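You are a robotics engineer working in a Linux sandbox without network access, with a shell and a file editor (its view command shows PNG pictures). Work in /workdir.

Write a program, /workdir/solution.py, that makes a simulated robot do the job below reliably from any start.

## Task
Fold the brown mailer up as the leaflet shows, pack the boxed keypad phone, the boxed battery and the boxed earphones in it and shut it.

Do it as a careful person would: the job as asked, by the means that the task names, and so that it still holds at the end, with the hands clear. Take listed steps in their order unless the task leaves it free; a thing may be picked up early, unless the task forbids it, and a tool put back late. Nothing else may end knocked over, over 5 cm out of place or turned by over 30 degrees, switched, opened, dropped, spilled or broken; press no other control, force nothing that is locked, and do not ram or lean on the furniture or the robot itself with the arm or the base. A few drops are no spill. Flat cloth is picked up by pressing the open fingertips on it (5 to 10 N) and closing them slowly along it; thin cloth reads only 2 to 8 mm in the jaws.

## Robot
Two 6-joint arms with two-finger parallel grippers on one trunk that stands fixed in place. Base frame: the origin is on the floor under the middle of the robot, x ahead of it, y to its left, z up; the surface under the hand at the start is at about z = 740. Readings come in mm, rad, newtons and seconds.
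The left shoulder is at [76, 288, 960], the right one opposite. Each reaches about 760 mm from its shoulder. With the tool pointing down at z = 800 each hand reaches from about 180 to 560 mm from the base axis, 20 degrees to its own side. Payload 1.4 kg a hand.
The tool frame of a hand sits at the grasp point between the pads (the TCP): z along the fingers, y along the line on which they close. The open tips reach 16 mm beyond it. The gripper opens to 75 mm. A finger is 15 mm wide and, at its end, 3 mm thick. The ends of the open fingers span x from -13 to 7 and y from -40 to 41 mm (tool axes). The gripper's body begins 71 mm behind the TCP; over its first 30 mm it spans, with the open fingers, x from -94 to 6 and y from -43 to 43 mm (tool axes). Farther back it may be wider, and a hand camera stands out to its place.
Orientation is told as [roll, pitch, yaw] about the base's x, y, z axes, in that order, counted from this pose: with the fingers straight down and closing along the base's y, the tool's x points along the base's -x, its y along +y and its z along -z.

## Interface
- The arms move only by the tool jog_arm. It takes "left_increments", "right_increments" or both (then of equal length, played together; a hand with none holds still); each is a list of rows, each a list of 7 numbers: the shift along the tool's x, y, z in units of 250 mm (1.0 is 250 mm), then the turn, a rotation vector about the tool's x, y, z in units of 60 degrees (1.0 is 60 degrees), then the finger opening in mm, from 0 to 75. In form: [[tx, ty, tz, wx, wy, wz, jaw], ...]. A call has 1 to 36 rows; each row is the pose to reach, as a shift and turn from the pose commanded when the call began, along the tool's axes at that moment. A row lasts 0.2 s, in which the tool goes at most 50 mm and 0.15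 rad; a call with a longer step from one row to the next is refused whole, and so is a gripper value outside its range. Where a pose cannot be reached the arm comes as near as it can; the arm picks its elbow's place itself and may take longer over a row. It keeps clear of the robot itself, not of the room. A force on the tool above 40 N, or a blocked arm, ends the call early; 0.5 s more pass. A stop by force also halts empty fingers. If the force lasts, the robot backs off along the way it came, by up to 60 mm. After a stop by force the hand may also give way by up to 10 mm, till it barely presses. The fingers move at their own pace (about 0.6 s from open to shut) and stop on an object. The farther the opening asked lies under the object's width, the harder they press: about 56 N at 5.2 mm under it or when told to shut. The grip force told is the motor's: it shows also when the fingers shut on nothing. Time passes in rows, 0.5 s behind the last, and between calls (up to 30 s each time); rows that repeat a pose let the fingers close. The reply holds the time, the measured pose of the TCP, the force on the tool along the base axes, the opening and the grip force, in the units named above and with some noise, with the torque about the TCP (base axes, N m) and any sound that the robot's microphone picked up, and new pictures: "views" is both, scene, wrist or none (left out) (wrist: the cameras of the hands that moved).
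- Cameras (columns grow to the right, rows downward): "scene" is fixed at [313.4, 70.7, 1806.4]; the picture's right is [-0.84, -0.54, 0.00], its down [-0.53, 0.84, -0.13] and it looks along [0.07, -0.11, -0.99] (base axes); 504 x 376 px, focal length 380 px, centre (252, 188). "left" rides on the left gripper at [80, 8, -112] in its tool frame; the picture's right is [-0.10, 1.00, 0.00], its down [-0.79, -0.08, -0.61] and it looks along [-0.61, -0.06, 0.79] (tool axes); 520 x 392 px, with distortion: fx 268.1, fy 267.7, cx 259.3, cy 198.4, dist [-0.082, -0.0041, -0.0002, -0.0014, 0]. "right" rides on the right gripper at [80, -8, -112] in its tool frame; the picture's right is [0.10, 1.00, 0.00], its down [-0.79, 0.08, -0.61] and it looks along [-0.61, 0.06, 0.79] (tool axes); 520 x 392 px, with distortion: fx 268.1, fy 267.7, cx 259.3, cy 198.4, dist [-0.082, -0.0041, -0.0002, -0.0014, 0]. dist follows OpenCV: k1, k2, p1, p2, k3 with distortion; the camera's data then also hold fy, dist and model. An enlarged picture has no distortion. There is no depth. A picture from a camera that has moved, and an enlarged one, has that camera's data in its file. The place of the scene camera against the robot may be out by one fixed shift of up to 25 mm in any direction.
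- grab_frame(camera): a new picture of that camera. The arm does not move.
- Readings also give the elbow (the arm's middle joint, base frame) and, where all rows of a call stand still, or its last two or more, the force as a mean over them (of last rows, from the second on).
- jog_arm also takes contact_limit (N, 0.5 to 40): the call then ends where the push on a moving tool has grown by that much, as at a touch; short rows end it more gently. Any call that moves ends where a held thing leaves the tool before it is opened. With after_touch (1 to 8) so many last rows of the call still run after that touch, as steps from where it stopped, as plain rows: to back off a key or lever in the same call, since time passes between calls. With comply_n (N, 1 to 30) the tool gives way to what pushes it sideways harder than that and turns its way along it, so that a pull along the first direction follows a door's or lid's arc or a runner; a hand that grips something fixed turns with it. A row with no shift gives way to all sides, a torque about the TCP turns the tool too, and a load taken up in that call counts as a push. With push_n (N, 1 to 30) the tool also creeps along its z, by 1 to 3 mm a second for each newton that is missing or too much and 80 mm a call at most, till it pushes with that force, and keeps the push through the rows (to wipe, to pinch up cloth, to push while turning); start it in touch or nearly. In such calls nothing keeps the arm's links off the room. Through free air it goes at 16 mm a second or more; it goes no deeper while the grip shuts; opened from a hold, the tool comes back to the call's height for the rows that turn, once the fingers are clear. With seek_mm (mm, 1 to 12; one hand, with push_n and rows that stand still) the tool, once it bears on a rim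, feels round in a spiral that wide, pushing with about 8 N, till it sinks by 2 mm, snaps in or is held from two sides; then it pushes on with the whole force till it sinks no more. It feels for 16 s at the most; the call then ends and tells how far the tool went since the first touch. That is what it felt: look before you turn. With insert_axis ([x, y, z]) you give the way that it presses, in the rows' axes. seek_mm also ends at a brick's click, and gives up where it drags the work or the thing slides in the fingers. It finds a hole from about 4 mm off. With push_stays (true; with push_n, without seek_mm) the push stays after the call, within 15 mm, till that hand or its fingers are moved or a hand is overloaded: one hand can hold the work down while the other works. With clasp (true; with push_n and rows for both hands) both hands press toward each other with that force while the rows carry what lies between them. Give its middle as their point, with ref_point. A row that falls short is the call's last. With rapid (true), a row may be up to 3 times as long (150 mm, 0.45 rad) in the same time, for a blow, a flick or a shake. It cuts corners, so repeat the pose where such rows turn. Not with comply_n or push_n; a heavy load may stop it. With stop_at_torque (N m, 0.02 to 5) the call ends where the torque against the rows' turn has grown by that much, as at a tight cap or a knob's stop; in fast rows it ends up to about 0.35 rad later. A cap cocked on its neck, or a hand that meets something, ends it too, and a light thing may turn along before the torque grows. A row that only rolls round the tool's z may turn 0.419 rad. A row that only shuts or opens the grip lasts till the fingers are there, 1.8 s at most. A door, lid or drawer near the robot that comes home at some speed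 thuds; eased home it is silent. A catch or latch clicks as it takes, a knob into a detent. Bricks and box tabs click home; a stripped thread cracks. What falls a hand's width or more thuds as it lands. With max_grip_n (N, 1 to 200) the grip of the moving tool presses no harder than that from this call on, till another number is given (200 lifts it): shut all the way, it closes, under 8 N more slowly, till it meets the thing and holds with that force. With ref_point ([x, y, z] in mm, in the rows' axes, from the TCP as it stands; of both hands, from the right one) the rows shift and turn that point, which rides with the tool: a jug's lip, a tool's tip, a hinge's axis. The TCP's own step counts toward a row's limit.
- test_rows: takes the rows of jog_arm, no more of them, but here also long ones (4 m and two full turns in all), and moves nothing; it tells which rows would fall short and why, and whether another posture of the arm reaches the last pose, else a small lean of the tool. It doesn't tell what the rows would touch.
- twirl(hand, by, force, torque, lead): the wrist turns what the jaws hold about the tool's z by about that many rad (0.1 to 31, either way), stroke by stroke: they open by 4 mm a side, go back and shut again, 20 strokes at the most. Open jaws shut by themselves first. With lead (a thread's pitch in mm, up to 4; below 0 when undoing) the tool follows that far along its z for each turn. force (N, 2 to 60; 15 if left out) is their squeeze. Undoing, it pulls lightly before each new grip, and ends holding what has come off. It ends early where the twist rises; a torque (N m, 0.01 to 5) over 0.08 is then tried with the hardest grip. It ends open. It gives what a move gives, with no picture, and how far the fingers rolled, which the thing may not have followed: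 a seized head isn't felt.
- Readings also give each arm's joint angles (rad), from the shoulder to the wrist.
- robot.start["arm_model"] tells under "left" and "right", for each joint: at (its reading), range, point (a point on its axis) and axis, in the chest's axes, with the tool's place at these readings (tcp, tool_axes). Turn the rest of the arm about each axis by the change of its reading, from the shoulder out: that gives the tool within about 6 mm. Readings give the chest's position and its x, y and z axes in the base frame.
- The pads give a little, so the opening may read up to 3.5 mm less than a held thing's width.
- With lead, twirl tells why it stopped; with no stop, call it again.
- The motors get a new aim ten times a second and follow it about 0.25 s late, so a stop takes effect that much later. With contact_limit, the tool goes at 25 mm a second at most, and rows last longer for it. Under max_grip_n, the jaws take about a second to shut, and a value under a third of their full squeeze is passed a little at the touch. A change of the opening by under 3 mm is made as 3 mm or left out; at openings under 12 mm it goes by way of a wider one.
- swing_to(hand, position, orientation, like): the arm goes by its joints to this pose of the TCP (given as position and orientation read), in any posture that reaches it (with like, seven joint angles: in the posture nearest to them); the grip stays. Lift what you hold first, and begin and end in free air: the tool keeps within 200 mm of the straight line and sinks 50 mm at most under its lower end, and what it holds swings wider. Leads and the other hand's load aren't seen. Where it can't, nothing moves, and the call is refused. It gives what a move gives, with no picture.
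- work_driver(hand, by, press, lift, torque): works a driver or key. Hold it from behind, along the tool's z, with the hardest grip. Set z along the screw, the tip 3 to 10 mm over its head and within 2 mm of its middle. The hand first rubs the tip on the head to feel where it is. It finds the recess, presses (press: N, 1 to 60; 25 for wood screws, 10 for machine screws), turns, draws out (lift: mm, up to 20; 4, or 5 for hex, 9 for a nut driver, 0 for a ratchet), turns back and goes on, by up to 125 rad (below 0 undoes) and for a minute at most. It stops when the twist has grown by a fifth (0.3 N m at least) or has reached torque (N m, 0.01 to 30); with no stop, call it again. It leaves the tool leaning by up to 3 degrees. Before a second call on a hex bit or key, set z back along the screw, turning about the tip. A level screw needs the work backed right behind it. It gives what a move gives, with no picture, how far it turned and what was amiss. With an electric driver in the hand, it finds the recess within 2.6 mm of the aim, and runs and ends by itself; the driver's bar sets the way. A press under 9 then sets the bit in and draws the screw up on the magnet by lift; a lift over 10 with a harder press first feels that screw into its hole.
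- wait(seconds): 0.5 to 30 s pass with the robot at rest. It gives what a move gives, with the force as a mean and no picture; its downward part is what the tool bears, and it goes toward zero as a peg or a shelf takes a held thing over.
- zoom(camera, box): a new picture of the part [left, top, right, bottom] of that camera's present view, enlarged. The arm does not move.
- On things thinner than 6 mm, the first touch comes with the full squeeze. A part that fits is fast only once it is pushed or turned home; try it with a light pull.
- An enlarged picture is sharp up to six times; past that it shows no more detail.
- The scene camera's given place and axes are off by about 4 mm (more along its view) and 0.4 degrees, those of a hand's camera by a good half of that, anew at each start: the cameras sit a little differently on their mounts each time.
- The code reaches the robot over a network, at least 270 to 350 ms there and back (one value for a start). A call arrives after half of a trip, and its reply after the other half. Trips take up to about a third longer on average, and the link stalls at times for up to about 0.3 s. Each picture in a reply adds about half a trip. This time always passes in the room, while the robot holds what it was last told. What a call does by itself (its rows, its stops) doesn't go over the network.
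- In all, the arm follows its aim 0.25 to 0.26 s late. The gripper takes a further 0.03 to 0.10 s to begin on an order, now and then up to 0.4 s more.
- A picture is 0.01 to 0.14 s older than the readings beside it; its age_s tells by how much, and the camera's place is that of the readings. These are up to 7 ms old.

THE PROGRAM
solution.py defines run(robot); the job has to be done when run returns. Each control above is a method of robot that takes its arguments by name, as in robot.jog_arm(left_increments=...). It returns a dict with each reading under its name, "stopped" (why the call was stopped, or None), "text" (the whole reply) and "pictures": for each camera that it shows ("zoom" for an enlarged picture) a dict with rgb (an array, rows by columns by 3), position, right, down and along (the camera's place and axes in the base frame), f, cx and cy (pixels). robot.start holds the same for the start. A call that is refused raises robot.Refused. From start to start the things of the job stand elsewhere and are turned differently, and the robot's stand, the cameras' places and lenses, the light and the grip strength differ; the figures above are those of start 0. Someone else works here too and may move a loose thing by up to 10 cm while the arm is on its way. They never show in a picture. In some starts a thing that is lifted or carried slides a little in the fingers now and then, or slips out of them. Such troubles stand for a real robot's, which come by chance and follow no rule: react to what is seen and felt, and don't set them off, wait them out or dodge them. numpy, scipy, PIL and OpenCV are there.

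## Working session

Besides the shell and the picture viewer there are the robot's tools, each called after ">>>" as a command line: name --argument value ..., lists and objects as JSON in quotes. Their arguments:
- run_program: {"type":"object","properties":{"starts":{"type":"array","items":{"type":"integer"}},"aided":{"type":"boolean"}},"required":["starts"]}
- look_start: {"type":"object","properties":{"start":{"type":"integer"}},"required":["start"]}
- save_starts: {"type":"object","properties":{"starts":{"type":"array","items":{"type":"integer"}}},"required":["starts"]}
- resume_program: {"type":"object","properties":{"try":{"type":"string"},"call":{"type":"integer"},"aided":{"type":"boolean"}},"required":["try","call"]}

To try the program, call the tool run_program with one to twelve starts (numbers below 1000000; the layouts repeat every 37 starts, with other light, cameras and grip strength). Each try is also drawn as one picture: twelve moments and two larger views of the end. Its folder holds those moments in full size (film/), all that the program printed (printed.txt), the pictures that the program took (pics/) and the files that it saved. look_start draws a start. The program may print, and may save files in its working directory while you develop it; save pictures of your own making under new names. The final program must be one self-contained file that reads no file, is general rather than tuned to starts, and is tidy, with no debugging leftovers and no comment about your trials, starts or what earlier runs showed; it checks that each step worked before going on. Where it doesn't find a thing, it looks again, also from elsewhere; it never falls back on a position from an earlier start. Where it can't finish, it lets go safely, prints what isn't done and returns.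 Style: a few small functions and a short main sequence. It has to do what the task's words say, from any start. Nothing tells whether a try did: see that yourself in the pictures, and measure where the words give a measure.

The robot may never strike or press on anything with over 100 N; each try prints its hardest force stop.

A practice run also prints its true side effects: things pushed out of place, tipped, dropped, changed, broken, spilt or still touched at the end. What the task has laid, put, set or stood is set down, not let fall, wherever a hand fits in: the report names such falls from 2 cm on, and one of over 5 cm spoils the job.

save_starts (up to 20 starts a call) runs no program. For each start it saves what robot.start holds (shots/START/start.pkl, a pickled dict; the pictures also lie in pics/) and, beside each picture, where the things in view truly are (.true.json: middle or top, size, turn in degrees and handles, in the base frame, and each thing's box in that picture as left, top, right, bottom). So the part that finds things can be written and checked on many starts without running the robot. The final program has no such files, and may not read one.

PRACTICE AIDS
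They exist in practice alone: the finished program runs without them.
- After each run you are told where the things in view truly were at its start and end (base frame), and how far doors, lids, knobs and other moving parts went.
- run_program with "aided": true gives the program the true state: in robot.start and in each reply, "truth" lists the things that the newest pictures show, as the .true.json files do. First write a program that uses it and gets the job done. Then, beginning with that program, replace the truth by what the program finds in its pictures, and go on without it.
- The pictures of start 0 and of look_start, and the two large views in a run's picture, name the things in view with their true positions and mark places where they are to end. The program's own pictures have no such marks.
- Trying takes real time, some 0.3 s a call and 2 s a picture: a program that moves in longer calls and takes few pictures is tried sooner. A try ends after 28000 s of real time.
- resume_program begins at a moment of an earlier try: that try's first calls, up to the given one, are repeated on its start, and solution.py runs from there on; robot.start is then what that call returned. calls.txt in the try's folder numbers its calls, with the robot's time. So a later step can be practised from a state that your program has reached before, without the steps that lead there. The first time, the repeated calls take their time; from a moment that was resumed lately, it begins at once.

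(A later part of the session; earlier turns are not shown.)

```bash
cd /workdir; cat src/f_fold.py
```

```text
# ---------------------------------------------------------------- folding the end walls and their ears

BACK, FRONT, LID, TUCK = ("back", 0), ("front", 0), ("lid", 0), ("tuck", 0)
END = {BACK: 1, FRONT: -1}
EDGE, HEEL = (4, 0, 16), (-4.5, 0, 16)                       # the shut tips at their straight and their slanted edge


def ear(wall, side):
    return wall[0] + " ear", side


def read(table, angle):
    """The values that a table, with angles in its first column, gives for an angle."""
    angles, *columns = np.transpose(table)
    return [np.interp(angle, angles, column) for column in columns]


def slant(lean, twist):
    """Lean and twist of a hand that comes in from its side, leaning along the line on which it closes."""
    s, c = sincos(twist)
    return (lean * s, -lean * c), twist


def hold(job, side, spot, lean, twist, force, jaw=0):
    """Aims that set the fingertips down on the card and press."""
    return [job.box.aim(side, (*spot, z), lean, twist, jaw, np.multiply(force, share)) for z, share in ((30, 0), (14, 0), (5, 0.1), (5, 1))]


def shifted(job, side, aim, *shifts):
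    """The aim, without its force, moved by each of these shifts in the mailer's frame."""
    return [replace(aim, point=aim.point + yaw(job.box.heading) @ [x, y * side, z], force=np.zeros(3)) for x, y, z in shifts]


def rise(job, side, height=30):
    """Aims that ease a hand's pressure and lift it straight up."""
    return shifted(job, side, job.arms[side].aim, (0, 0, 3), (0, 0, height))


def aside(job, side):
    """Where a hand waits, clear of the box and with a view of it."""
    return job.box.aim(side, (-20, 200, 140), (10, -45))


def before(job, side):
    """Where a hand sees the whole front wall."""
    return job.box.aim(side, (-50, 200, 140), (0, -45))


def above(job, side):
    """Where a hand sees the raised lid against the table."""
    return job.box.aim(side, (-50, 150, 260), (20, -15))


def gate(job, side, twist=-90):
    """Where a hand turns on its way in over the floor, or out."""
    return job.box.aim(side, (-10, 170, 110), (5, -28), twist)


def hold_front(job, side, height=38):
    """Pinch the front wall, stand it upright, draw the box to where the other hand can work on it and press it down."""
    def grip(angle, z, jaw, force=0):
        x = -59 - 50 * sincos(angle)[1]
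        return box.aim(side, (x, 48, z), (0, -28), -90, jaw, (0, -0.15 * force, -force))
    box, goal = job.box, job.roomy if side == RIGHT else job.near
    rest, box.angle[FRONT] = box.angle[FRONT], 90
    job.move({side: [gate(job, side), grip(rest, 95, 44)]})
    job.move({side: [grip(rest, height, 44)] * 2 + [grip(90, height, 20)] + [grip(90, height, 0)] * 4}, 20)
    if job.arms[side].width < 0.8:
        raise Failed("the fingers have missed the front wall")
    if astray(box, goal):
        box.place, box.heading = goal.place.copy(), goal.heading
        job.move({side: [grip(90, height, 0, 0.5)] * 2}, 8)
    job.move({side: [grip(90, height, 0, 13)]})
    job.measure({-side: [aside(job, -side)]}, {BACK: (box.angle[BACK] - 12, 95)})


def let_go(job, side, jaw=36):
    """Ease a hand's pressure, open it, and lift it out."""
    eased, up = shifted(job, side, job.arms[side].aim, (0, 0, 1), (0, 10, 60))
    job.move({side: [eased] * 2 + [replace(eased, jaw=jaw)] * 4 + [replace(up, jaw=jaw), gate(job, side)]}, 25)


def survey(job, folds, lookout=aside):
    job.measure({side: [lookout(job, side)] for side in NAME}, folds)


def scrape(job, side, flap, x, edge, peak, push=8):
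    """Lift a flat flap by the friction of one pad on its cut edge."""
    def pad(angle, out=0, push=0, lift=0, z=0.5):
        box = job.box.folded({(flap, side): angle})
        return box.aim(side, (x, edge + out, z), (0, -8), 0, 56, (0, -push, lift), (1, 28, 16), flap)
    job.move({side: [pad(0, 8, z=50), pad(0, 8, z=8)]}, 25)
    job.move({side: [pad(0, 8, 0, -1), pad(0, 8, 0, -3), pad(0, 8, 0, -3), pad(0, 3, 1, -2), pad(0, 0, 2, -2)]
              + [pad(0, 0, push, lift) for lift in np.arange(-2, 1.1, 0.5)]}, 4)
    job.move({side: [pad(angle, 0, push, 1) for angle in np.linspace(5, peak, 5)]}, 3)
    job.move({side: [pad(peak, 0, 1, 1), pad(peak - 5, 12), pad(peak / 2, 25)]}, 10)


def loosen_ear(job, wall, side):
    """Bend a wall's ear off the table, so that a finger fits under it."""
    end, flap = END[wall], ear(wall, side)
    for _ in range(4):
        if job.box.angle[flap] > 6 or job.table.inside(job.box.room(np.array([97 * end, 150 * side, 0]))) < -25:
            return
        job.move({-side: hold(job, -side, (15 * end + 15, 48), (14, -22), -90, (0, -3, -17))}, 25)
        scrape(job, side, flap[0], 83 * end, 149.5, 48)
        job.measure({side: [job.box.aim(side, (70 * end - 10, 190, 70), (5, -35), 10, 75)]}, {flap: (0, 45)})
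        job.move({-side: rise(job, -side)})
    raise Failed("an ear does not come off the table")


PRIES = {                                   # wall's angle, finger's y and z on the wall, its lean, twist and roll
    BACK: [(0, 100, 3, 66, 35, 0), (3, 98, 2, 66, 35, 0), (10, 94, 0, 66, 35, 0), (20, 91, -2, 68, 30, 8),
           (40, 90, -3, 72, 20, 20), (64, 90, -3, 74, 12, 33)],
    FRONT: [(0, 100, 3, 66, 30, 0), (3, 98, 2, 66, 30, 0), (10, 93, 0, 66, 28, 0), (20, 92, -2, 66, 28, 0),
            (40, 91, -3, 66, 28, 0), (60, 90, -3, 63, 32, 0), (85, 90, -3, 58, 38, 0)]}


def pry(job, wall, side):
    """Wedge the lower one of the open fingers under an ear and raise the wall on it."""
    box, end, table = job.box, END[wall], PRIES[wall]
    peak, rest = table[-1][0], table[-1][0] / 2
    outer, inner = (112, 84) if wall == BACK else (107, 97)
    low = 0 if box.angle[ear(wall, side)] > 6 else -8

    def finger(angle, push=0, lift=0, x=outer, out=0, up=0):
        y, z, lean, twist, roll = read(table, angle)
        return box.folded({wall: angle}).aim(side, (x * end, y + out, z + up), *slant(lean, twist), 75,
                                             (0, -push, lift), (3, 37.5, 16), wall[0], -roll)
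    holder = (hold(job, -side, (10, 15), (15, -25), -90, (2, -3, -18)) if wall == BACK else
              hold(job, -side, (5, 28), (14, -27), -95, (-1.5, -4, -17)))
    job.move({side: [box.aim(side, (inner * end, 175, 30), *slant(50, 20), 75, tip=(3, 37.5, 16)),
                     finger(0, x=inner, out=70, up=17), finger(0, x=inner, out=60, up=3 + 1.5 * low)], -side: holder}, 25)
    job.move({side: [finger(0, 0, -0.5, inner + 3, 45, low), finger(0, 1, 0, 104, 20, 1), finger(0, 2, -0.5, out=3), finger(0, 4)]}, 6)
    job.move({side: [finger(3, 4, 5)]}, 3); note('3', side)
    job.follow({side: [finger(row[0], 3 if row[0] < 30 or wall == BACK else 1, 5) for row in table[2:]]}, [side], most=9); note('pried', side)
    job.move({side: [finger(0.77 * peak, lift=1.5), finger(rest, up=-3), finger(rest, x=inner + 10, out=80)]}, 12)
    lookout = box.aim(side, (40, 185, 135), (15, -35), 5) if wall == BACK else before(job, side)
    job.measure({side: [box.aim(side, (65 * end, 200, 65), (10, -48), 10, 75), lookout]}, {wall: (0, 70), ear(wall, side): (0, 90)})
    job.move({-side: rise(job, -side)})


def ear_ranges(job, wall):
    return {ear(wall, side): (-50, 100 if job.box.angle[ear(wall, side)] > 35 else 40) for side in NAME}


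BACK_PUSH = [                               # wall's angle, finger's place on the blank, its lean and twist, its push
    (30, 184, 108, -24, 20, -74, 15, 2), (55, 184, 108, -14, 11, -75, 8, 2), (75, 184, 108, -8, 0, -72, 0, 2),
    (95, 184, 108, -4, -7, -66, -6, 2), (122, 184, 108, -3, -8, -54, -8, 2), (132, 150, 69, -3, -8, -38, -35, 3),
    (142, 114, 30, -3, -8, -24, -70, 5), (155, 114, 30, -3, -8, -24, -70, 10), (170, 114, 30, -3, -8, -24, -70, 17)]


def push_back(job):
    """Bend the back wall forward by the lid's wing and let it spring back. Once it stands half way,
    the other hand holds a side flap instead of the floor, and the finger slides down onto the wall and irons it."""
    rest = job.box.angle[BACK]
    peak, after = (170, 85) if rest > 52 else (122, 62)

    def finger(angle, share=0, out=0, off=0):
        x, y, z, *lean, twist, push = read(BACK_PUSH, angle)
        return job.box.folded({BACK: angle}).aim(LEFT, (x, y + out, z - off), lean, twist, 0,
                                                 np.array([-0.25, 0, 1]) * push * share, EDGE, "back")

    def holder(angle):
        lean, force = read([(55, 18, 16), (75, 28, 14), (95, 38, 11), (120, 47, 9)], angle)
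        return (hold(job, RIGHT, (0, 190), (0, -36), -90, (1, -3, -17), 66) if peak > 130 else
                hold(job, RIGHT, (-30, 22), (lean, -10), -90, (2.3, 0, -force)))
    angles = [row[0] for row in BACK_PUSH if rest + 15 < row[0] <= peak]
    job.move({LEFT: [finger(rest, out=80, off=-15), finger(rest, out=62)], RIGHT: holder(0)}, 25)
    job.move({LEFT: [finger(rest, off=2), finger(rest + 10, 0.25)]}, 12)
    for angle in angles:
        job.follow({LEFT: [finger(angle, 1)], RIGHT: holder(angle)[-1:]}, [LEFT], step=18, most=3 + read(BACK_PUSH, angle)[-1], slack=7); note('%d'%angle, LEFT, RIGHT)
    angles = [angle for angle in angles[-2::-1] if angle > after] + [after]
    job.move({LEFT: [finger(angle, 0.4 * (angle > after)) for angle in angles] + [finger(after, off=5), finger(after, out=72, off=5)],
              RIGHT: [holder(angle)[-1] for angle in angles]}, 20)
    job.measure({LEFT: [job.box.aim(LEFT, (40, 210, 150), (10, -45), 10), job.box.aim(LEFT, (-30, 190, 170), (20, -35), 25)]},
                {BACK: (15, 110), **ear_ranges(job, BACK)})
    job.move({RIGHT: rise(job, RIGHT)})


def push_front(job):
    """Ride up the front wall with the fingers' slanted edge and press it nearly flat onto the floor."""
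    def finger(angle, off=0, share=1, y=65):
        lean, twist, down = read([(45, 36, 55, 0.5), (80, 32, 18, 0.5), (100, 15, 0, 6), (125, 10, 0, 6), (150, 18, 0, 1), (175, 22, 0, 1)], angle)
        s, c = sincos(max(135 - lean - angle, 0))
        return job.box.folded({FRONT: angle}).aim(LEFT, (-122 + 20 * c, y, -20 * s - off), (lean, -22), twist, 0,
                                                  np.array([down, 0, 4.5]) * share, HEEL, "front")

    def holder(angle):
        pull, force = read([(40, 1, 16), (90, 1.5, 16), (120, 1, 16), (150, 0.5, 9), (170, 0, 9)], angle)
        return hold(job, RIGHT, (30, 25), (15, -22), -95, (-pull, -3, -force))
    rest, peak = job.box.angle[FRONT], 178
    job.move({LEFT: [finger(rest + 10, 25, 0, 170), finger(rest, 10, 0, 130)], RIGHT: holder(rest)}, 25)
    job.move({LEFT: [finger(rest, 8, 0), finger(rest + 10, 0, 0.3)]}, 10)
    angles = np.linspace(rest + 25, peak, 8)
    job.follow({LEFT: [finger(angle) for angle in angles], RIGHT: [holder(angle)[-1] for angle in angles]}, [LEFT], step=12, most=11, slack=6); note('peak', LEFT, RIGHT)
    job.move({LEFT: [finger(angle, 0, (angle - 90) / (peak - 90)) for angle in np.linspace(peak, 90, 5)[1:]]
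              + [finger(90, 15, 0), finger(90, 15, 0, 170)]}, 15)
    job.move({RIGHT: rise(job, RIGHT, 12) + [job.box.aim(RIGHT, (0, 60, 70), (16, -18), -92), gate(job, RIGHT)]})
    survey(job, {FRONT: (30, 110), **ear_ranges(job, FRONT)}, before)


def raise_wall(job, wall):
    """Stand an end wall up. Card springs back by half, so it has to be bent nearly flat onto the floor."""
    box, upright = job.box, 85 if wall == BACK else 82
    for nudges in range(3):
        survey(job, {wall: (0, 105)}, aside if wall == BACK else before)
        goal = job.far if wall == FRONT else job.flat if box.angle[wall] < 18 else job.middle
        if nudges < 2 and box.angle[wall] < 80 and astray(box, goal):
            nudge(job, goal)
        else:
            break
    side = RIGHT if box.angle[wall] < 18 and box.angle[ear(wall, LEFT)] > 40 else LEFT
    job.move({-side: [gate(job, -side)]})
    if box.angle[wall] < 18:
        loosen_ear(job, wall, side)
        pry(job, wall, side)
    else:
        for _ in range(3):
            if box.angle[wall] < upright and not astray(box, goal, 3):
                (push_back if wall == BACK else push_front)(job)
    job.move({-side: [gate(job, -side)]})
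    return box.angle[wall] > 76


def bend(job, side, fold, spot, postures, force, lead=25, way=(0, 1, 0.25)):
    """Push a panel at a spot with the shut fingers, up to the last angle of their postures, and let it spring back.
    The postures are rows of angle, lean and twist; the fingers come and go along `way`. True if it got there."""
    def finger(angle, push=0):
        *lean, twist = read(postures, angle)
        return job.box.folded({fold: angle}).aim(side, (*spot, -4), lean, twist, 0, (0, 0, push), EDGE, fold[0])
    rest, peak = job.box.angle[fold], postures[-1][0]
    first, after = finger(rest - lead), max(0.55 * peak, rest)
    job.move({side: shifted(job, side, first, np.multiply(way, 70) + 50 * UP, np.multiply(way, 40))})
    job.move({side: [first]}, 12); note('at', side)
    way_over = [finger(angle, force) for angle in np.linspace(min(rest + 15, peak), peak, 8)]
    reached = job.follow({side: way_over}, [side], step=16, most=3 * force, slack=5); note('peak %s' % reached, side)
    job.move({side: [finger(peak + share * (after - peak), force * (1 - share)) for share in (0.3, 0.65, 1)]
              + shifted(job, side, finger(after - 4), np.multiply(way, 15), np.multiply(way, 80) + 20 * UP)}, 15); note('off', side)
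    job.box.angle[fold] = after
    return reached


EAR_STROKES = [                             # wall, the ear's angle below which the stroke is needed, postures
    (BACK, 40, [(-62, 0, -55, -45), (-38, 8, -55, -30), (0, 15, -55, -15), (40, 15, -55, 0), (70, 15, -55, 15), (100, 22, -49, 30)]),
    (BACK, 62, [(25, 10, -48, -114), (60, 20, -48, -114), (90, 15, -48, -105), (125, 15, -47, -100), (160, 25, -45, -90)]),
    (FRONT, 62, [(0, 30, -40, -75), (70, 30, -40, -60), (110, 18, -44, -65), (160, 2, -46, -75)])]


def fold_ears(job, side):
    """Swing both ears of a side in between the walls."""
    ears = [ear(wall, side) for wall in END]
    survey(job, {**{flap: (-50, 100) for flap in ears}, **{wall: (60, 100) for wall in END}})
    if min(job.box.angle[flap] for flap in ears) >= 62:
        return True
    hold_front(job, -side)
    for wall, below, postures in EAR_STROKES:
        if job.box.angle[ear(wall, side)] < below:
            bend(job, side, ear(wall, side), (74 * END[wall], 139), postures, 1.5, 25 + 5 * END[wall])
    let_go(job, -side)
```

```bash
cd /workdir; cat src/d_see.py
```

```text
# ---------------------------------------------------------------- seeing

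PANELS = list(OUTLINES)
FOLDS = PANELS[1:]
PATTERN = np.full((600, 600), -1, np.int8)                   # the flat blank, 1 px a mm: which panel is where
for number, outline in enumerate(OUTLINES.values()):
    cv2.fillPoly(PATTERN, [np.int32((outline + 300) * 16)], number, shift=4)


def border(outline, step=4):
    """Points along the sides of an outline, and the way out of it at each."""
    area = cv2.contourArea(np.float32(outline), True)
    points, ways = [], []
    for a, b in zip(outline, np.roll(outline, -1, 0)):
        along = unit(b - a)
        for s in np.arange(2.5, np.linalg.norm(b - a) - 2, step):
            points.append([*(a + s * along), CARD / 2])
            ways.append(np.sign(area) * np.array([along[1], -along[0], 0]))
    return np.array(points), np.array(ways)


BORDERS = [border(outline) for outline in OUTLINES.values()]
OUTLINE = np.concatenate([points for points, _ in BORDERS])


class View:
    """A picture. R and p are its camera's axes and place as now believed."""

    def __init__(self, picture, arm=None):
        self.lens, self.arm = picture, arm
        self.R, self.p = np.c_[picture["right"], picture["down"], picture["along"]], np.array(picture["position"])
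        self.told = self.R, self.p
        if arm:
            self.q = arm.q
            p, R, _, _ = forward(arm.side, arm.q)
            self.told = R.T @ self.R, R.T @ (self.p - p)
        self.rgb = cv2.GaussianBlur(np.float32(picture["rgb"]), (0, 0), 0.8) + 4
        red, blue = self.rgb[..., 0], self.rgb[..., 2]
        self.warmth, self.brown = np.log(red / blue), red - 0.85 * blue

    def pose(self, error):
        """The camera's axes and place, given the errors of its mount."""
        R, p = self.told
        R, p = rot(error[-3:]) @ R, p + error[-6:-3]
        if self.arm:
            place, tool, _, _ = forward(self.arm.side, self.q + error[:6])
            R, p = tool @ R, tool @ p + place + error[6:9]
        return R, p

    def project(self, points):
        """Rows and columns at which points of the room show."""
        lens = self.lens
        x, y, z = np.moveaxis((points - self.p) @ self.R, -1, 0)
        x, y = x / np.maximum(z, 1e-3), y / np.maximum(z, 1e-3)
        k1, k2, p1, p2, _ = lens.get("dist", np.zeros(5))
        r = np.minimum(x * x + y * y, 2.5)
        gain = 1 + k1 * r + k2 * r * r
        column = (x * gain + 2 * p1 * x * y + p2 * (r + 2 * x * x)) * lens["f"] + lens["cx"] - 0.5
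        row = (y * gain + 2 * p2 * x * y + p1 * (r + 2 * y * y)) * lens.get("fy", lens["f"]) + lens["cy"] - 0.5
        return row, column

    def ground(self, pixels, height):
        """Where the lines of sight through these pixels (column, row) come down to a height over the table."""
        lens = self.lens
        inner = np.array([[lens["f"], 0, lens["cx"] - 0.5], [0, lens.get("fy", lens["f"]), lens["cy"] - 0.5], [0, 0, 1]])
        flat = cv2.undistortPoints(np.float32(pixels), inner, np.float32(lens.get("dist", np.zeros(5))))[:, 0]
        rays = np.c_[flat, np.ones(len(flat))] @ self.R.T
        return np.float32(self.p[:2] + rays[:, :2] * (TABLE + height - self.p[2]) / np.minimum(rays[:, 2:], -0.05))

    def tints(self):
        """How much warmer, greener and lighter than the table top each pixel is."""
        red, green, blue = np.moveaxis(np.log(self.rgb), -1, 0)
        tints = [red - blue, green - (red + blue) / 2, (red + green + blue) / 3]
        seen = np.array([self.sample(tint, GRID[70:230:2, 100:350:2]).ravel() for tint in tints]).T
        seen = seen[seen[:, 2] > np.nanpercentile(seen[:, 2], 90) - 0.9]
        table = np.median(seen[seen[:, 0] < np.percentile(seen[:, 0], 5) + 0.13], 0)
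        return [tint - value for tint, value in zip(tints, table)]

    def sample(self, image, points):
        return map_coordinates(image, self.project(points), order=1, cval=np.nan)

    def edges(self, points, ways, reach):
        """How many `ways` (a pixel each) from each point the card ends and the table begins, else nan."""
        steps = np.arange(-reach - 4, reach + 4.1, 0.5)
        line = points[:, None] + steps[:, None] * ways[:, None]
        brown, warmth = self.sample(self.brown, line), self.sample(self.warmth, line)
        drop = brown[:, 4:-12] - brown[:, 12:-4]
        inside, beyond = warmth[:, 2:-14], np.minimum(warmth[:, 16:], warmth[:, 12:-4])
        drop[~((inside > 0.25) & (inside - beyond > 0.42) & (drop > 0.4 * brown[:, 2:-14]))] = 0
        best = np.argmax(drop * (1 - 0.3 * abs(steps[8:-8]) / reach), 1)
        near = best[:, None] + np.arange(3, 14)
        slope = np.maximum(np.take_along_axis(brown, near - 1, 1) - np.take_along_axis(brown, near + 1, 1), 0) ** 2
        found = (slope * steps[near]).sum(1) / (slope.sum(1) + 1e-9)
        return np.where(drop.max(1) > 8, found, np.nan)


def silhouette(box, view):
    """Points of the room where the mailer should end in a view, a pixel's way outward there, and their panels."""
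    world = yaw(box.heading)
    frames = [(world @ R, world @ p + box.place) for R, p in (box.frame(*panel) for panel in PANELS)]
    parts = []
    for number, ((R, p), (flat, out)) in enumerate(zip(frames, BORDERS)):
        points, out = flat @ R.T + p, out @ R.T
        facing = (view.p - points[0]) @ R[:, 2]
        points = points + np.sign(facing) * R[:, 2] * CARD / 2
        rays = points - view.p
        far = np.linalg.norm(rays, axis=1, keepdims=True)
        ways = np.cross(np.cross(out, R[:, 2]), rays)
        ways *= np.sign((ways * out).sum(1, keepdims=True)) * far / np.linalg.norm(ways, axis=1, keepdims=True) / view.lens["f"]
        keep = abs(facing) > 0.12 * far[:, 0]
        parts.append((points[keep], ways[keep], np.full(keep.sum(), number)))
    points, ways, owners = map(np.concatenate, zip(*parts))
    size = np.linalg.norm(ways, axis=1, keepdims=True)
    free = np.ones(len(points), bool)
    for number, (R, p) in enumerate(frames):
        eye = R.T @ (view.p - p)
        for margin in (3.5, 7):
            rays = (points + ways * np.maximum(margin / size, margin) - view.p) @ R
            depth = (CARD / 2 - eye[2]) / (rays[:, 2] + 1e-9)
            x, y = np.clip(eye[:2] + depth[:, None] * rays[:, :2] + 300.5, 0, 599).astype(int).T
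            free &= (PATTERN[y, x] != number) | (depth < 0) | (owners == number)
    return points[free], ways[free], owners[free]


def covered(box, view):
    """The pixels of a view that the mailer would cover."""
    mask = np.zeros(view.brown.shape, np.uint8)
    for panel, (flat, _) in zip(PANELS, BORDERS):
        R, p = box.frame(*panel)
        rows, columns = view.project(box.room(flat[::2] @ R.T + p))
        cv2.fillPoly(mask, [np.int32(np.clip(np.c_[columns, rows], -2000, 2000))], 1)
    return mask > 0


def likeness(box, view):
    """For each pixel, from -1 to 1, how much it looks like the card that shows where the mailer is believed to be."""
    card = np.median(np.r_[0.45, view.warmth[covered(box, view) & (view.warmth > 0.25)]])
    return np.interp(view.warmth - card, [-0.55, -0.3, -0.16, -0.07, 0.15, 0.25], [-1, -0.1, -0.2, 1, 1, -0.5])


GRID = np.stack(np.meshgrid(np.arange(-100, 1100, 4.0), np.arange(-900, 900, 4.0), [TABLE], indexing="ij"), -1)[:, :, 0]


def find_blank(view):
    """Place and heading at which a flat blank stands out best from the table in a view."""
    warmth = np.float32(np.clip(np.nan_to_num(view.sample(view.warmth, GRID)), -0.3, 0.7))
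    around = np.stack(np.meshgrid(*[np.arange(-80, 81) * 4.0] * 2, [0], indexing="ij"), -1)[:, :, 0]
    best = (-np.inf,)
    for heading in range(-180, 180, 3):
        x, y, _ = np.moveaxis(np.clip(around @ yaw(heading) + 300.5, 0, 599).astype(int), -1, 0)
        card = np.uint8(PATTERN[y, x] >= 0)
        inner, outer = card - cv2.erode(card, np.ones((15, 15))), cv2.dilate(card, np.ones((11, 11))) - card
        kernel = card / card.sum() + inner / inner.sum() - 2.0 * outer / outer.sum()
        score = cv2.filter2D(warmth, -1, np.float32(kernel))[60:220, 100:350]
        i, j = np.unravel_index(score.argmax(), score.shape)
        best = max(best, (score[i, j], *GRID[i + 60, j + 100, :2], heading))
    return best[1:]


CELLS = GRID[::2, ::2]


def match(image, headings, stamp, allowed=True):
    """Heading and place at which a stamp, a function of x and y, fits an image of the CELLS best."""
    around = np.stack(np.meshgrid(*[np.arange(-78, 79) * 8.0] * 2, [0], indexing="ij"), -1)[:, :, 0]
    best = (-np.inf,)
    for heading in headings:
        kernel = np.float32(stamp(*np.moveaxis(around @ yaw(heading), -1, 0)[:2]))
        score = np.where(allowed, cv2.filter2D(np.float32(image), -1, kernel, borderType=cv2.BORDER_CONSTANT), -np.inf)
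        best = max(best, (score.max(), heading, score.argmax()))
    return best[1], CELLS.reshape(-1, 3)[best[2]]


def papery(warm, green, light):
    return (warm > 0.12) & (warm < 0.55) & (light + 2 * warm > 0.45) & (light > -0.1)


class Table:
    """The table top and the foot of the leaflet on its far half: rectangles of known size, laid over a view."""
    HALF = np.array([375, 500])

    def __init__(self, view):
        def foot(x, y):
            return np.where((abs(x - 20) < 20) & (abs(y) < 210), 1, -1 * ((abs(x + 5) < 25) & (abs(y) < 240)))
        warm, green, light = (view.sample(tint, CELLS) for tint in view.tints())
        bare = (warm < 0.15) & (light > -0.7)
        self.heading, self.middle = match(bare - 0.1 * (warm >= 0.15), range(-90, 90),
                                          lambda x, y: (abs(x) < self.HALF[0]) & (abs(y) < self.HALF[1]))
        far_half = (abs((CELLS - self.middle) @ yaw(self.heading) - [130, 0, 0]) < [130, 290, 1]).all(-1)
        self.leaflet = match(1.0 * papery(warm, green, light) - bare * (warm < 0.12),
                             self.heading + np.arange(-30, 31, 2), foot, far_half)

    def margins(self, points):
        """How far points lie from the long edges and from the ends."""
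        return self.HALF - abs((points - self.middle) @ yaw(self.heading))[..., :2]

    def from_leaflet(self, points):
        heading, place = self.leaflet
        return (abs((points - place) @ yaw(heading) - [96, 0, 0])[..., :2] - [96, 210]).max(-1)

    def inside(self, points):
        """How far points lie from the nearest edge and from the leaflet; below zero beyond them."""
        return np.minimum(self.margins(points).min(-1), self.from_leaflet(points))

    def site(self, x, heading=0, room=440):
        """A place for the mailer x mm ahead of the robot, moved off the nearer end and onto the table as far as need be.
        On a table that stands askew it is also shifted and turned from the end, to leave an arm the room it needs."""
        place, (inward, along, _) = np.array([x, np.clip(0.4 * self.middle[1], -10, 20), TABLE]), yaw(self.heading).T
        lack, way = max(75 + 20 * abs(inward[1]) - self.margins(place)[0], 0), inward * [1, 2.5, 0]
        place += lack * way / (way @ inward)
        cramped = max(room - self.margins(place)[1], 0) * along[0]
        return Mailer(*(place - 0.45 * cramped * along)[:2], heading + 0.24 * cramped)


@dataclass
class Good:
    """A boxed good, the test of its colour, and where it was last seen."""
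    name: str
    size: tuple
    coloured: callable
    place: np.ndarray = None
    heading: float = 0.0

    def spot(self, view, table, height=0, slack=14):
        """Look for the good in a view, lying at a height over the table. True if a patch has its colour and size."""
        mask, found = np.uint8(self.coloured(*view.tints())), []
        joined = [cv2.morphologyEx(mask, cv2.MORPH_CLOSE, np.ones((size, size))) for size in (5, 15, 45)]
        for contour in chain(*(cv2.findContours(patches, cv2.RETR_EXTERNAL, cv2.CHAIN_APPROX_SIMPLE)[0] for patches in joined)):
            hull = cv2.convexHull(contour)
            if cv2.contourArea(hull) < 100:
                continue
            foot, top = (cv2.convexHull(view.ground(hull, height + up)) for up in (0, self.size[2]))
            area, shared = cv2.intersectConvexConvex(foot, top)
            if area > 500:
                (x, y), sides, heading = cv2.minAreaRect(shared)
                misfit = abs(np.sort(sides)[::-1] - self.size[:2]).max() + 40 * (1 - area / np.prod(sides))
                if table.inside(np.array([x, y, 0])) > -10:
                    found.append((misfit, x, y, heading + 90 * (sides[0] < sides[1])))
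        misfit, x, y, heading = min(found, default=(np.inf, 0, 0, 0))
        if misfit < slack:
            self.place, self.heading = np.array([x, y, TABLE + height]), heading
        return misfit < slack


def goods():
    return [Good("phone", (124, 54, 19), papery),
            Good("battery", (68, 44, 16), lambda warm, green, light: warm + 0.35 * np.minimum(light + 0.3, 0) > 0.92),
            Good("earphones", (72, 46, 17), lambda warm, green, light: (green < -0.17) & (warm < 0.4))]


def carries(fold, panel):
    """Whether a panel moves when a crease is folded."""
    while panel[0] != "floor" and panel != fold:
        parent = CREASES[panel[0]][0]
        panel = parent, panel[1] * (parent in SIDED)
    return panel == fold


CARRIES = np.array([[carries(fold, panel) for fold in FOLDS] for panel in PANELS])
POSE, ANGLES, JITTER = np.arange(3), 3 + np.arange(len(FOLDS)), np.arange(-6, 0)
MOUNT = {"left": ANGLES[-1] + 1 + np.arange(15), "right": ANGLES[-1] + 16 + np.arange(15), "scene": np.arange(-12, -6)}
ARM_SPREAD = [0.03, 0.02, 0.02, 0.07, 0.04, 0.04, 8, 8, 4, 2, 2, 2, 0.006, 0.006, 0.006]


class Sight:
    """One filter for all that pictures tell: the mailer's place and creases, and the errors of arms and cameras."""

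    def __init__(self, arms, box):
        self.arms, self.box = arms, box
        spread = np.r_[25, 25, 3, np.zeros(len(FOLDS)), ARM_SPREAD, ARM_SPREAD, 15, 15, 15, 0.008, 0.008, 0.008, np.zeros(6)]
        self.state, self.doubt = np.zeros(len(spread)), np.diag(spread ** 2)

    def unsettle(self, index, spread):
        """Forget what was known of these parts of the state."""
        self.doubt[index, :] = self.doubt[:, index] = 0
        self.doubt[index, index] = np.square(spread)

    def gather(self):
        box = self.box
        return np.r_[box.place[:2], box.heading, [box.angle[fold] for fold in FOLDS], self.state[ANGLES[-1] + 1:-6], np.zeros(6)]

    def adopt(self, state, view=None):
        self.state = state
        self.box.place[:2], self.box.heading = state[:2], state[2]
        self.box.angle.update(zip(FOLDS, state[ANGLES]))
        for arm in self.arms.arm.values():
            arm.error = state[MOUNT[arm.name]]
        if view:
            R, p = view.pose(state[self.mount(view)])
            view.R, view.p = rot(state[-3:]) @ R, p + state[-6:-3]

    def mount(self, view):
        return MOUNT[view.arm.name if view.arm else "scene"]

    def slopes(self, view, points, ways, owners):
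        """How many pixels each edge point moves outward as each part of the state grows."""
        box, normal = self.box, ways / (ways ** 2).sum(1, keepdims=True)
        J = np.zeros((len(points), len(self.state)))
        J[:, :2], J[:, 2] = normal[:, :2], np.cross(points - box.place, normal)[:, 2] * np.pi / 180
        for n, (name, side) in enumerate(FOLDS):
            (R, p), (_, (x, y), (dx, dy)) = box.frame(name, side), CREASES[name]
            pivot = box.place + yaw(box.heading) @ (R @ [x, y * side, CARD / 2] + p)
            axis = yaw(box.heading) @ R @ [dy * side, -dx, 0]
            J[:, ANGLES[n]] = CARRIES[owners, n] * (np.cross(points - pivot, normal) @ axis) * np.pi / 180
        J[:, JITTER] = -np.c_[normal, np.cross(points - view.p, normal)]
        error = self.state[self.mount(view)]
        R0, p0 = view.pose(error)
        for index, nudge in zip(self.mount(view), np.eye(len(error)) * 1e-4):
            R, p = view.pose(error + nudge)
            J[:, index] = J[:, JITTER] @ np.r_[p - p0, rotvec(R @ R0.T)] / 1e-4
        return J

    def search(self, views, folds, strides=(12, 12, 6, 6, 3)):
        """Learn from views after the mailer may have shifted and these creases may stand anywhere in their ranges."""
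        self.unsettle(POSE, [15, 15, 6])
        angles = ANGLES[[FOLDS.index(fold) for fold in folds]]
        self.unsettle(angles, 8)
        state, expected, doubt = self.gather(), self.gather()[angles], self.doubt.copy()
        for view in views:
            self.adopt(state, view)
        cards = [likeness(self.box, view) for view in views]

        def score(state):
            self.adopt(state)
            agreement = sum(card[covered(self.box, view)].sum() for card, view in zip(cards, views))
            return agreement - 3 * np.minimum(abs(state[angles] - expected), 20).sum()
        moves = np.eye(len(state))
        for size in strides:
            for index, (low, high) in zip(angles, folds.values()):
                state = max((state + (angle - state[index]) * moves[index] for angle in np.arange(low, high + 1, 3.0)), key=score)
            for move in moves[POSE] * [[size], [size], [min(size / 2, 8)]]:
                state = max((state + steps * move for steps in (0, -1, 1, -2, 2)), key=score)
        self.adopt(state)
        for reach in (14, 6):
            self.doubt = doubt.copy()
            self.state[ANGLES[-1] + 1:] = state[ANGLES[-1] + 1:]
            seen = sum(self.fit(view, reach) for view in views)
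        return seen

    def fit(self, view, widest=45):
        """Learn from a view. Gives how many edge points agree with the mailer as it is then believed."""
        self.unsettle(JITTER, np.repeat([0.6, 0.003], 3))
        prior = self.gather()
        self.adopt(prior, view)
        reach, doubt = None, self.doubt
        for _ in range(12):
            points, ways, owners = silhouette(self.box, view)
            J = self.slopes(view, points, ways, owners)
            if reach is None:
                reach = min(2.5 * np.sqrt(np.percentile(((J @ doubt) * J).sum(1), 80)), widest)
            reach = max(int(reach), 3)
            miss = view.edges(points, ways, reach)
            J, miss = J[np.isfinite(miss)], miss[np.isfinite(miss)]
            target, left = miss + J @ (self.state - prior), miss
            for _ in range(4):
                scale = max(reach / 5, 0.8)
                weight = 1 / (1 + (left / scale) ** 2) ** 2 / scale ** 2
                doubt = np.linalg.solve(np.eye(len(prior)) + self.doubt @ (J.T * weight) @ J, self.doubt)
                change = doubt @ J.T @ (weight * target)
                left = target - J @ change
            self.adopt(prior + change, view)
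            if reach == 3 and np.linalg.norm(left - miss) <= 0.15 * np.sqrt(len(miss)):
                break
            reach *= 0.7
        self.doubt = (doubt + doubt.T) / 2
        return int((abs(left) < 1).sum())
```

```bash
cd /workdir; cat src/b_arm.py src/c_box.py; cat dev/full.py; cat dev/final.py
```

```text
# ---------------------------------------------------------------- moving the arms

TIP = (1.0, 0.0, 16.0)                                       # between the fingertips, tool axes
CORNERS = np.array([(80, 0, -121), (-80, 32, -72), (-80, -32, -72), (-44, 0, -166)])     # camera, body and wrist of a hand


@dataclass
class Aim:
    """The tool's point `tip` is at `point` and presses there with `force` and `torque`."""
    point: np.ndarray
    R: np.ndarray
    jaw: float
    tip: tuple = TIP
    force: np.ndarray = (0.0, 0.0, 0.0)
    torque: np.ndarray = (0.0, 0.0, 0.0)

    def place(self, tip):
        return self.point + self.R @ np.subtract(tip, self.tip)

    def toward(self, other, share):
        start = self.place(other.tip)
        return replace(other, point=start + share * (other.point - start),
                       R=rot(share * rotvec(other.R @ self.R.T)) @ self.R,
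                       force=self.force + share * np.subtract(other.force, self.force),
                       torque=self.torque + share * np.subtract(other.torque, self.torque))


def from_trunk(points):
    """How far points of the room stay from the robot's stand."""
    x, y, z = points.T
    return np.linalg.norm(np.maximum([x - 163, abs(y) - 440, z - 875], 0), axis=0)


def within_reach(side, aim):
    """The aim, its fingers tipped away from the shoulder as far as the arm needs to reach it."""
    axis = unit(np.cross(aim.R[:, 2], aim.point - [60, 300 * side, 960]))
    for tilt in np.radians(range(0, 25, 2)):
        tipped = replace(aim, R=rot(tilt * axis) @ aim.R)
        if inverse(side, tipped.place((0, 0, 0)), tipped.R)[1] > 0.07:
            return tipped
    return aim


class Arm:
    """One arm. `error` holds its joints' offsets (6), a shift (3) and its camera's seat (6)."""

    def __init__(self, side, reply):
        self.side, self.name, self.error = side, NAME[side], np.zeros(15)
        self.aim, self.extra = None, np.zeros(3)
        self.read(reply, True)

    def read(self, reply, halted=False):
        R = Rotation.from_euler("xyz", reply[self.name + "_orientation"]).as_matrix() * [-1, 1, -1]
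        pose = np.array(reply[self.name + "_position"], float), R
        self.q = inverse(self.side, *pose)[0]
        self.width, self.squeeze = reply[self.name + "_grip_width"], reply[self.name + "_grip_force"]
        if halted:
            self.command, self.aim = pose, self.here()

    def pose(self):
        p, R, _, _ = forward(self.side, self.q + self.error[:6])
        return p + self.error[6:9], R

    def here(self):
        p, R = self.pose()
        return Aim(p + R @ TIP, R, self.aim.jaw if self.aim else 75)

    def tip(self):
        p, R = self.pose()
        return p + R @ self.aim.tip

    def force(self):
        """What the tip presses with, from how far the soft joints lag their command."""
        p, R, points, hinges = forward(self.side, self.q + self.error[:6])
        weight = 1 / np.array([350, 600, 600, 80, 60, 60])
        levers = np.cross(hinges, p + R @ self.aim.tip - points)
        torque = STIFFNESS * (inverse(self.side, *self.command)[0] - self.q)
        return np.linalg.lstsq(levers * weight[:, None], torque * weight, rcond=None)[0]

    def force_for(self, shift):
        """The force that would shift the tip by this much."""
        p, R, points, hinges = forward(self.side, self.q + self.error[:6])
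        levers = np.cross(hinges, p + R @ self.aim.tip - points)
        return np.linalg.solve(levers.T / STIFFNESS @ levers, shift)

    def joints_for(self, aim):
        """The joint command under which the soft arm settles at the aim, tipped as far as it must be to clear the stand."""
        aim = within_reach(self.side, replace(aim, point=aim.point - self.error[6:9]))
        for _ in range(16):
            q, _ = inverse(self.side, aim.place((0, 0, 0)), aim.R)
            p, R, points, hinges = forward(self.side, q)
            load = np.cross(hinges, p + R @ aim.tip - points) @ aim.force + hinges @ aim.torque
            q = np.clip(q - self.error[:6] + load / STIFFNESS, LOW + 0.01, HIGH - 0.01)
            p, R, _, _ = forward(self.side, q)
            if from_trunk(p + CORNERS @ R.T).min() > 34:
                break
            aim = replace(aim, R=rot(np.radians([0, 1, 0])) @ aim.R)
        return q


def gap(a, b, shift, turn):
    """How many steps of the given sizes lie between two poses."""
    return int(np.ceil(max(np.linalg.norm(a[0] - b[0]) / shift, np.linalg.norm(rotvec(a[1] @ b[1].T)) / turn, 1)))


class Arms:
    def __init__(self, robot):
        self.robot, self.reply, self.clicks = robot, robot.start, 0
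        self.arm = {side: Arm(side, robot.start) for side in NAME}

    def __getitem__(self, side):
        return self.arm[side]

    def rows(self, ways, step):
        """Tool pose, jaw width and number of the aim ahead, row by row; the hands reach their n-th aims together."""
        rows = {side: [(*self[side].command, 0, 0)] for side in ways}
        for n in range(max(map(len, ways.values()))):
            legs = {side: (self[side].aim, way[min(n, len(way) - 1)]) for side, way in ways.items()}
            parts = max(max(gap((a.place(b.tip), a.R), (b.point, b.R), step, 0.125),
                            int(np.ceil(np.linalg.norm(np.subtract(a.force, b.force)) / 2.5))) for a, b in legs.values())
            for share in np.arange(1, parts + 1) / parts:
                ends = {side: forward(side, self[side].joints_for(a.toward(b, share)))[:2] for side, (a, b) in legs.items()}
                count = max(gap(rows[side][-1], ends[side], 48, 0.145) for side in ways)
                for side, (p, R) in ends.items():
                    p0, R0, _, _ = rows[side][-1]
                    rows[side] += [(p0 + (p - p0) * k, rot(rotvec(R @ R0.T) * k) @ R0, legs[side][1].jaw, n)
                                   for k in np.arange(1, count + 1) / count]
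            for side in ways:
                self[side].aim = legs[side][1]
        return {side: path[1:] for side, path in rows.items()}

    def move(self, ways, step=40, views="none", carrying=False, **options):
        """Move the hands through lists of aims, `step` mm a row. False if the move was stopped.
        Card that yields between the fingers is no reason to stop, unless something is being carried."""
        rows = self.rows(ways, step)
        lead = next(iter(rows.values()))
        for first in range(0, len(lead), 36):
            increments = {}
            for side, path in rows.items():
                p0, R0 = self[side].command
                increments[NAME[side] + "_increments"] = [np.r_[R0.T @ (p - p0) / 250, rotvec(R0.T @ R) / np.radians(60), jaw].tolist()
                                                          for p, R, jaw, _ in path[first:first + 36]]
            self.reply = self.robot.jog_arm(views=views if first + 36 >= len(lead) else "none", **increments, **options)
            for side, path in rows.items():
                self[side].command = path[:first + 36][-1][:2]
            stopped, short = self.reply["stopped"], "out of reach" in self.reply["text"]
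            self.clicks += str(self.reply.get("heard")).count("click")
            aims = {side: [self[side].aim] for side in NAME}
            for side in NAME:
                self[side].read(self.reply, stopped or short and side in ways)
            yielded = re.search(r"row (\d+).*left the tool", stopped or "")
            if yielded and not carrying:
                n = lead[min(first + int(yielded[1]), len(lead)) - 1][3]
                holding = {side: way for side, way in aims.items() if side not in ways}
                return ((not holding or self.move(holding, step)) and
                        self.move({side: way[min(n, len(way) - 1):] for side, way in ways.items()}, step, views, **options))
            if stopped or short:
                return False
        return True


# ---------------------------------------------------------------- the mailer
# Its frame: origin under the middle of the floor, x toward the lid, y to the left.
# A panel is (name, side); its points are given as they lie in the flat blank, for the left side.

CARD = 3.0
CREASES = {                                 # name: (parent, a point of the crease, way to the free edge)
    "front": ("floor", (-59, 0), (-1, 0)), "back": ("floor", (59, 0), (1, 0)),
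    "lid": ("back", (122.1, 0), (1, 0)), "tuck": ("lid", (236.6, 0), (1, 0)),
    "front ear": ("front", (0, 95), (0, 1)), "back ear": ("back", (0, 95), (0, 1)),
    "outer": ("floor", (0, 98.2), (0, 1)), "rim": ("outer", (0, 161.3), (0, 1)),
    "inner": ("rim", (0, 168.1), (0, 1)), "wing": ("lid", (0, 87), (0, 1))}
MIDDLE = {                                  # left halves of the outlines
    "floor": [(-59, 98.2), (59, 98.2)],
    "front": [(-111, 0.1), (-114, 8), (-122, 11), (-122, 95), (-59, 95)],
    "back": [(59, 95), (122.1, 95)],
    "lid": [(122.1, 87.8), (236.6, 87.8)],
    "tuck": [(236.6, 82.3), (272, 82.3), (283, 79), (290, 73), (293, 64)]}
SIDED = {
    "front ear": [(-62, 95), (-119.5, 95), (-119, 122.7), (-104, 149.5), (-62, 149.5)],
    "back ear": [(62, 95), (62, 149.5), (104, 149.5), (119, 122.7), (119.5, 95)],
    "outer": [(-60.5, 98.2), (-60.5, 161.3), (60.5, 161.3), (60.5, 98.2)],
    "rim": [(-56.4, 161.3), (-56.4, 168.1), (56.4, 168.1), (56.4, 161.3)],
    "inner": [(-56.2, 168.1), (-53.5, 229), (-43, 229), (-41, 231), (-21, 231), (-19, 229),
              (19, 229), (21, 231), (41, 231), (43, 229), (53.5, 229), (56.2, 168.1)],
    "wing": [(123, 87), (125, 95), (131, 106), (145, 122.3), (158.5, 132.3), (172.6, 140.7), (211, 140.7), (229.7, 87)]}
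OUTLINES = {(name, 0): np.array(half + [(x, -y) for x, y in half[::-1]]) for name, half in MIDDLE.items()}
OUTLINES.update({(name, side): np.array(points)[::side] * [1, side] for name, points in SIDED.items() for side in NAME})


class Mailer:
    """Where the mailer stands and how far (degrees) each crease is folded."""

    def __init__(self, x, y, heading):
        self.place, self.heading = np.array([x, y, TABLE]), heading
        self.angle = {panel: 0.0 for panel in OUTLINES if panel[0] != "floor"}

    def folded(self, angles):
        """The mailer as it would be with some creases at other angles."""
        other = Mailer(*self.place[:2], self.heading)
        other.angle = {**self.angle, **angles}
        return other

    def room(self, points):
        """Where points of the mailer's frame are in the room."""
        return self.place + points @ yaw(self.heading).T

    def frame(self, name, side=0):
        """Turn and shift that take a panel from the flat blank to its place in the mailer's frame."""
        if name == "floor":
            return np.eye(3), np.zeros(3)
        parent, (x, y), (dx, dy) = CREASES[name]
        side *= name in SIDED
        R, p = self.frame(parent, side)
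        pivot = np.array([x, y * side, CARD / 2])
        turn = rot(np.radians(self.angle[name, side]) * np.array([dy * side, -dx, 0.0]))
        return R @ turn, p + R @ (pivot - turn @ pivot)

    def aim(self, side, point, lean=(0, 0), twist=0, jaw=0, force=(0, 0, 0), tip=TIP, on="floor", roll=0):
        """An aim for a hand, told as for the left one. Point and force ride on the panel `on`;
        the hand is twisted about the upright, its fingers lean toward x and y, and it rolls about y (degrees)."""
        mirror, world = np.array([1, side, 1]), yaw(self.heading)
        R, p = self.frame(on, side)
        tool = rot(np.radians([0, roll, 0])) @ rot(np.radians([lean[1] * side, -lean[0], 0])) @ yaw(twist * side) * [-1, 1, -1]
        return Aim(self.place + world @ (R @ (point * mirror) + p), world @ tool, jaw,
                   tuple(tip * mirror), world @ R @ (force * mirror))

    def local(self, side, point, on="floor"):
        """A point of the room in the terms of `aim`."""
        R, p = self.frame(on, side)
        return R.T @ (yaw(-self.heading) @ (point - self.place) - p) * [1, side, 1]

def main(job):
    for n,(name,*step) in enumerate(STEPS):
        if FIRST<=n<=LAST:
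            say('##',n,name)
            if not achieve(job,*step):
                withdraw(job); raise Failed(name)
            checkpoint('s%d'%n)
    print('DONE')
FIRST,LAST=0,99
RESUME=None
LIMIT=5400
import glob,re,sys
s=''.join(open(f).read() for f in sorted(glob.glob('/workdir/src/*.py')))
s=re.sub(r'\n *if [^\n]*: note\([^\n]*','',s)
s=re.sub(r'; note\([^\n]*','',s)
s=re.sub(r'\n *note\([^\n]*','',s)
s=re.sub(r'    def force\(self\):.*?\n\n(?=    def)','',s,flags=re.S)
assert not re.search(r'\b(note|fmt|why|say)\(',s)
open(sys.argv[1] if len(sys.argv)>1 else '/workdir/solution.py','w').write(s)
```

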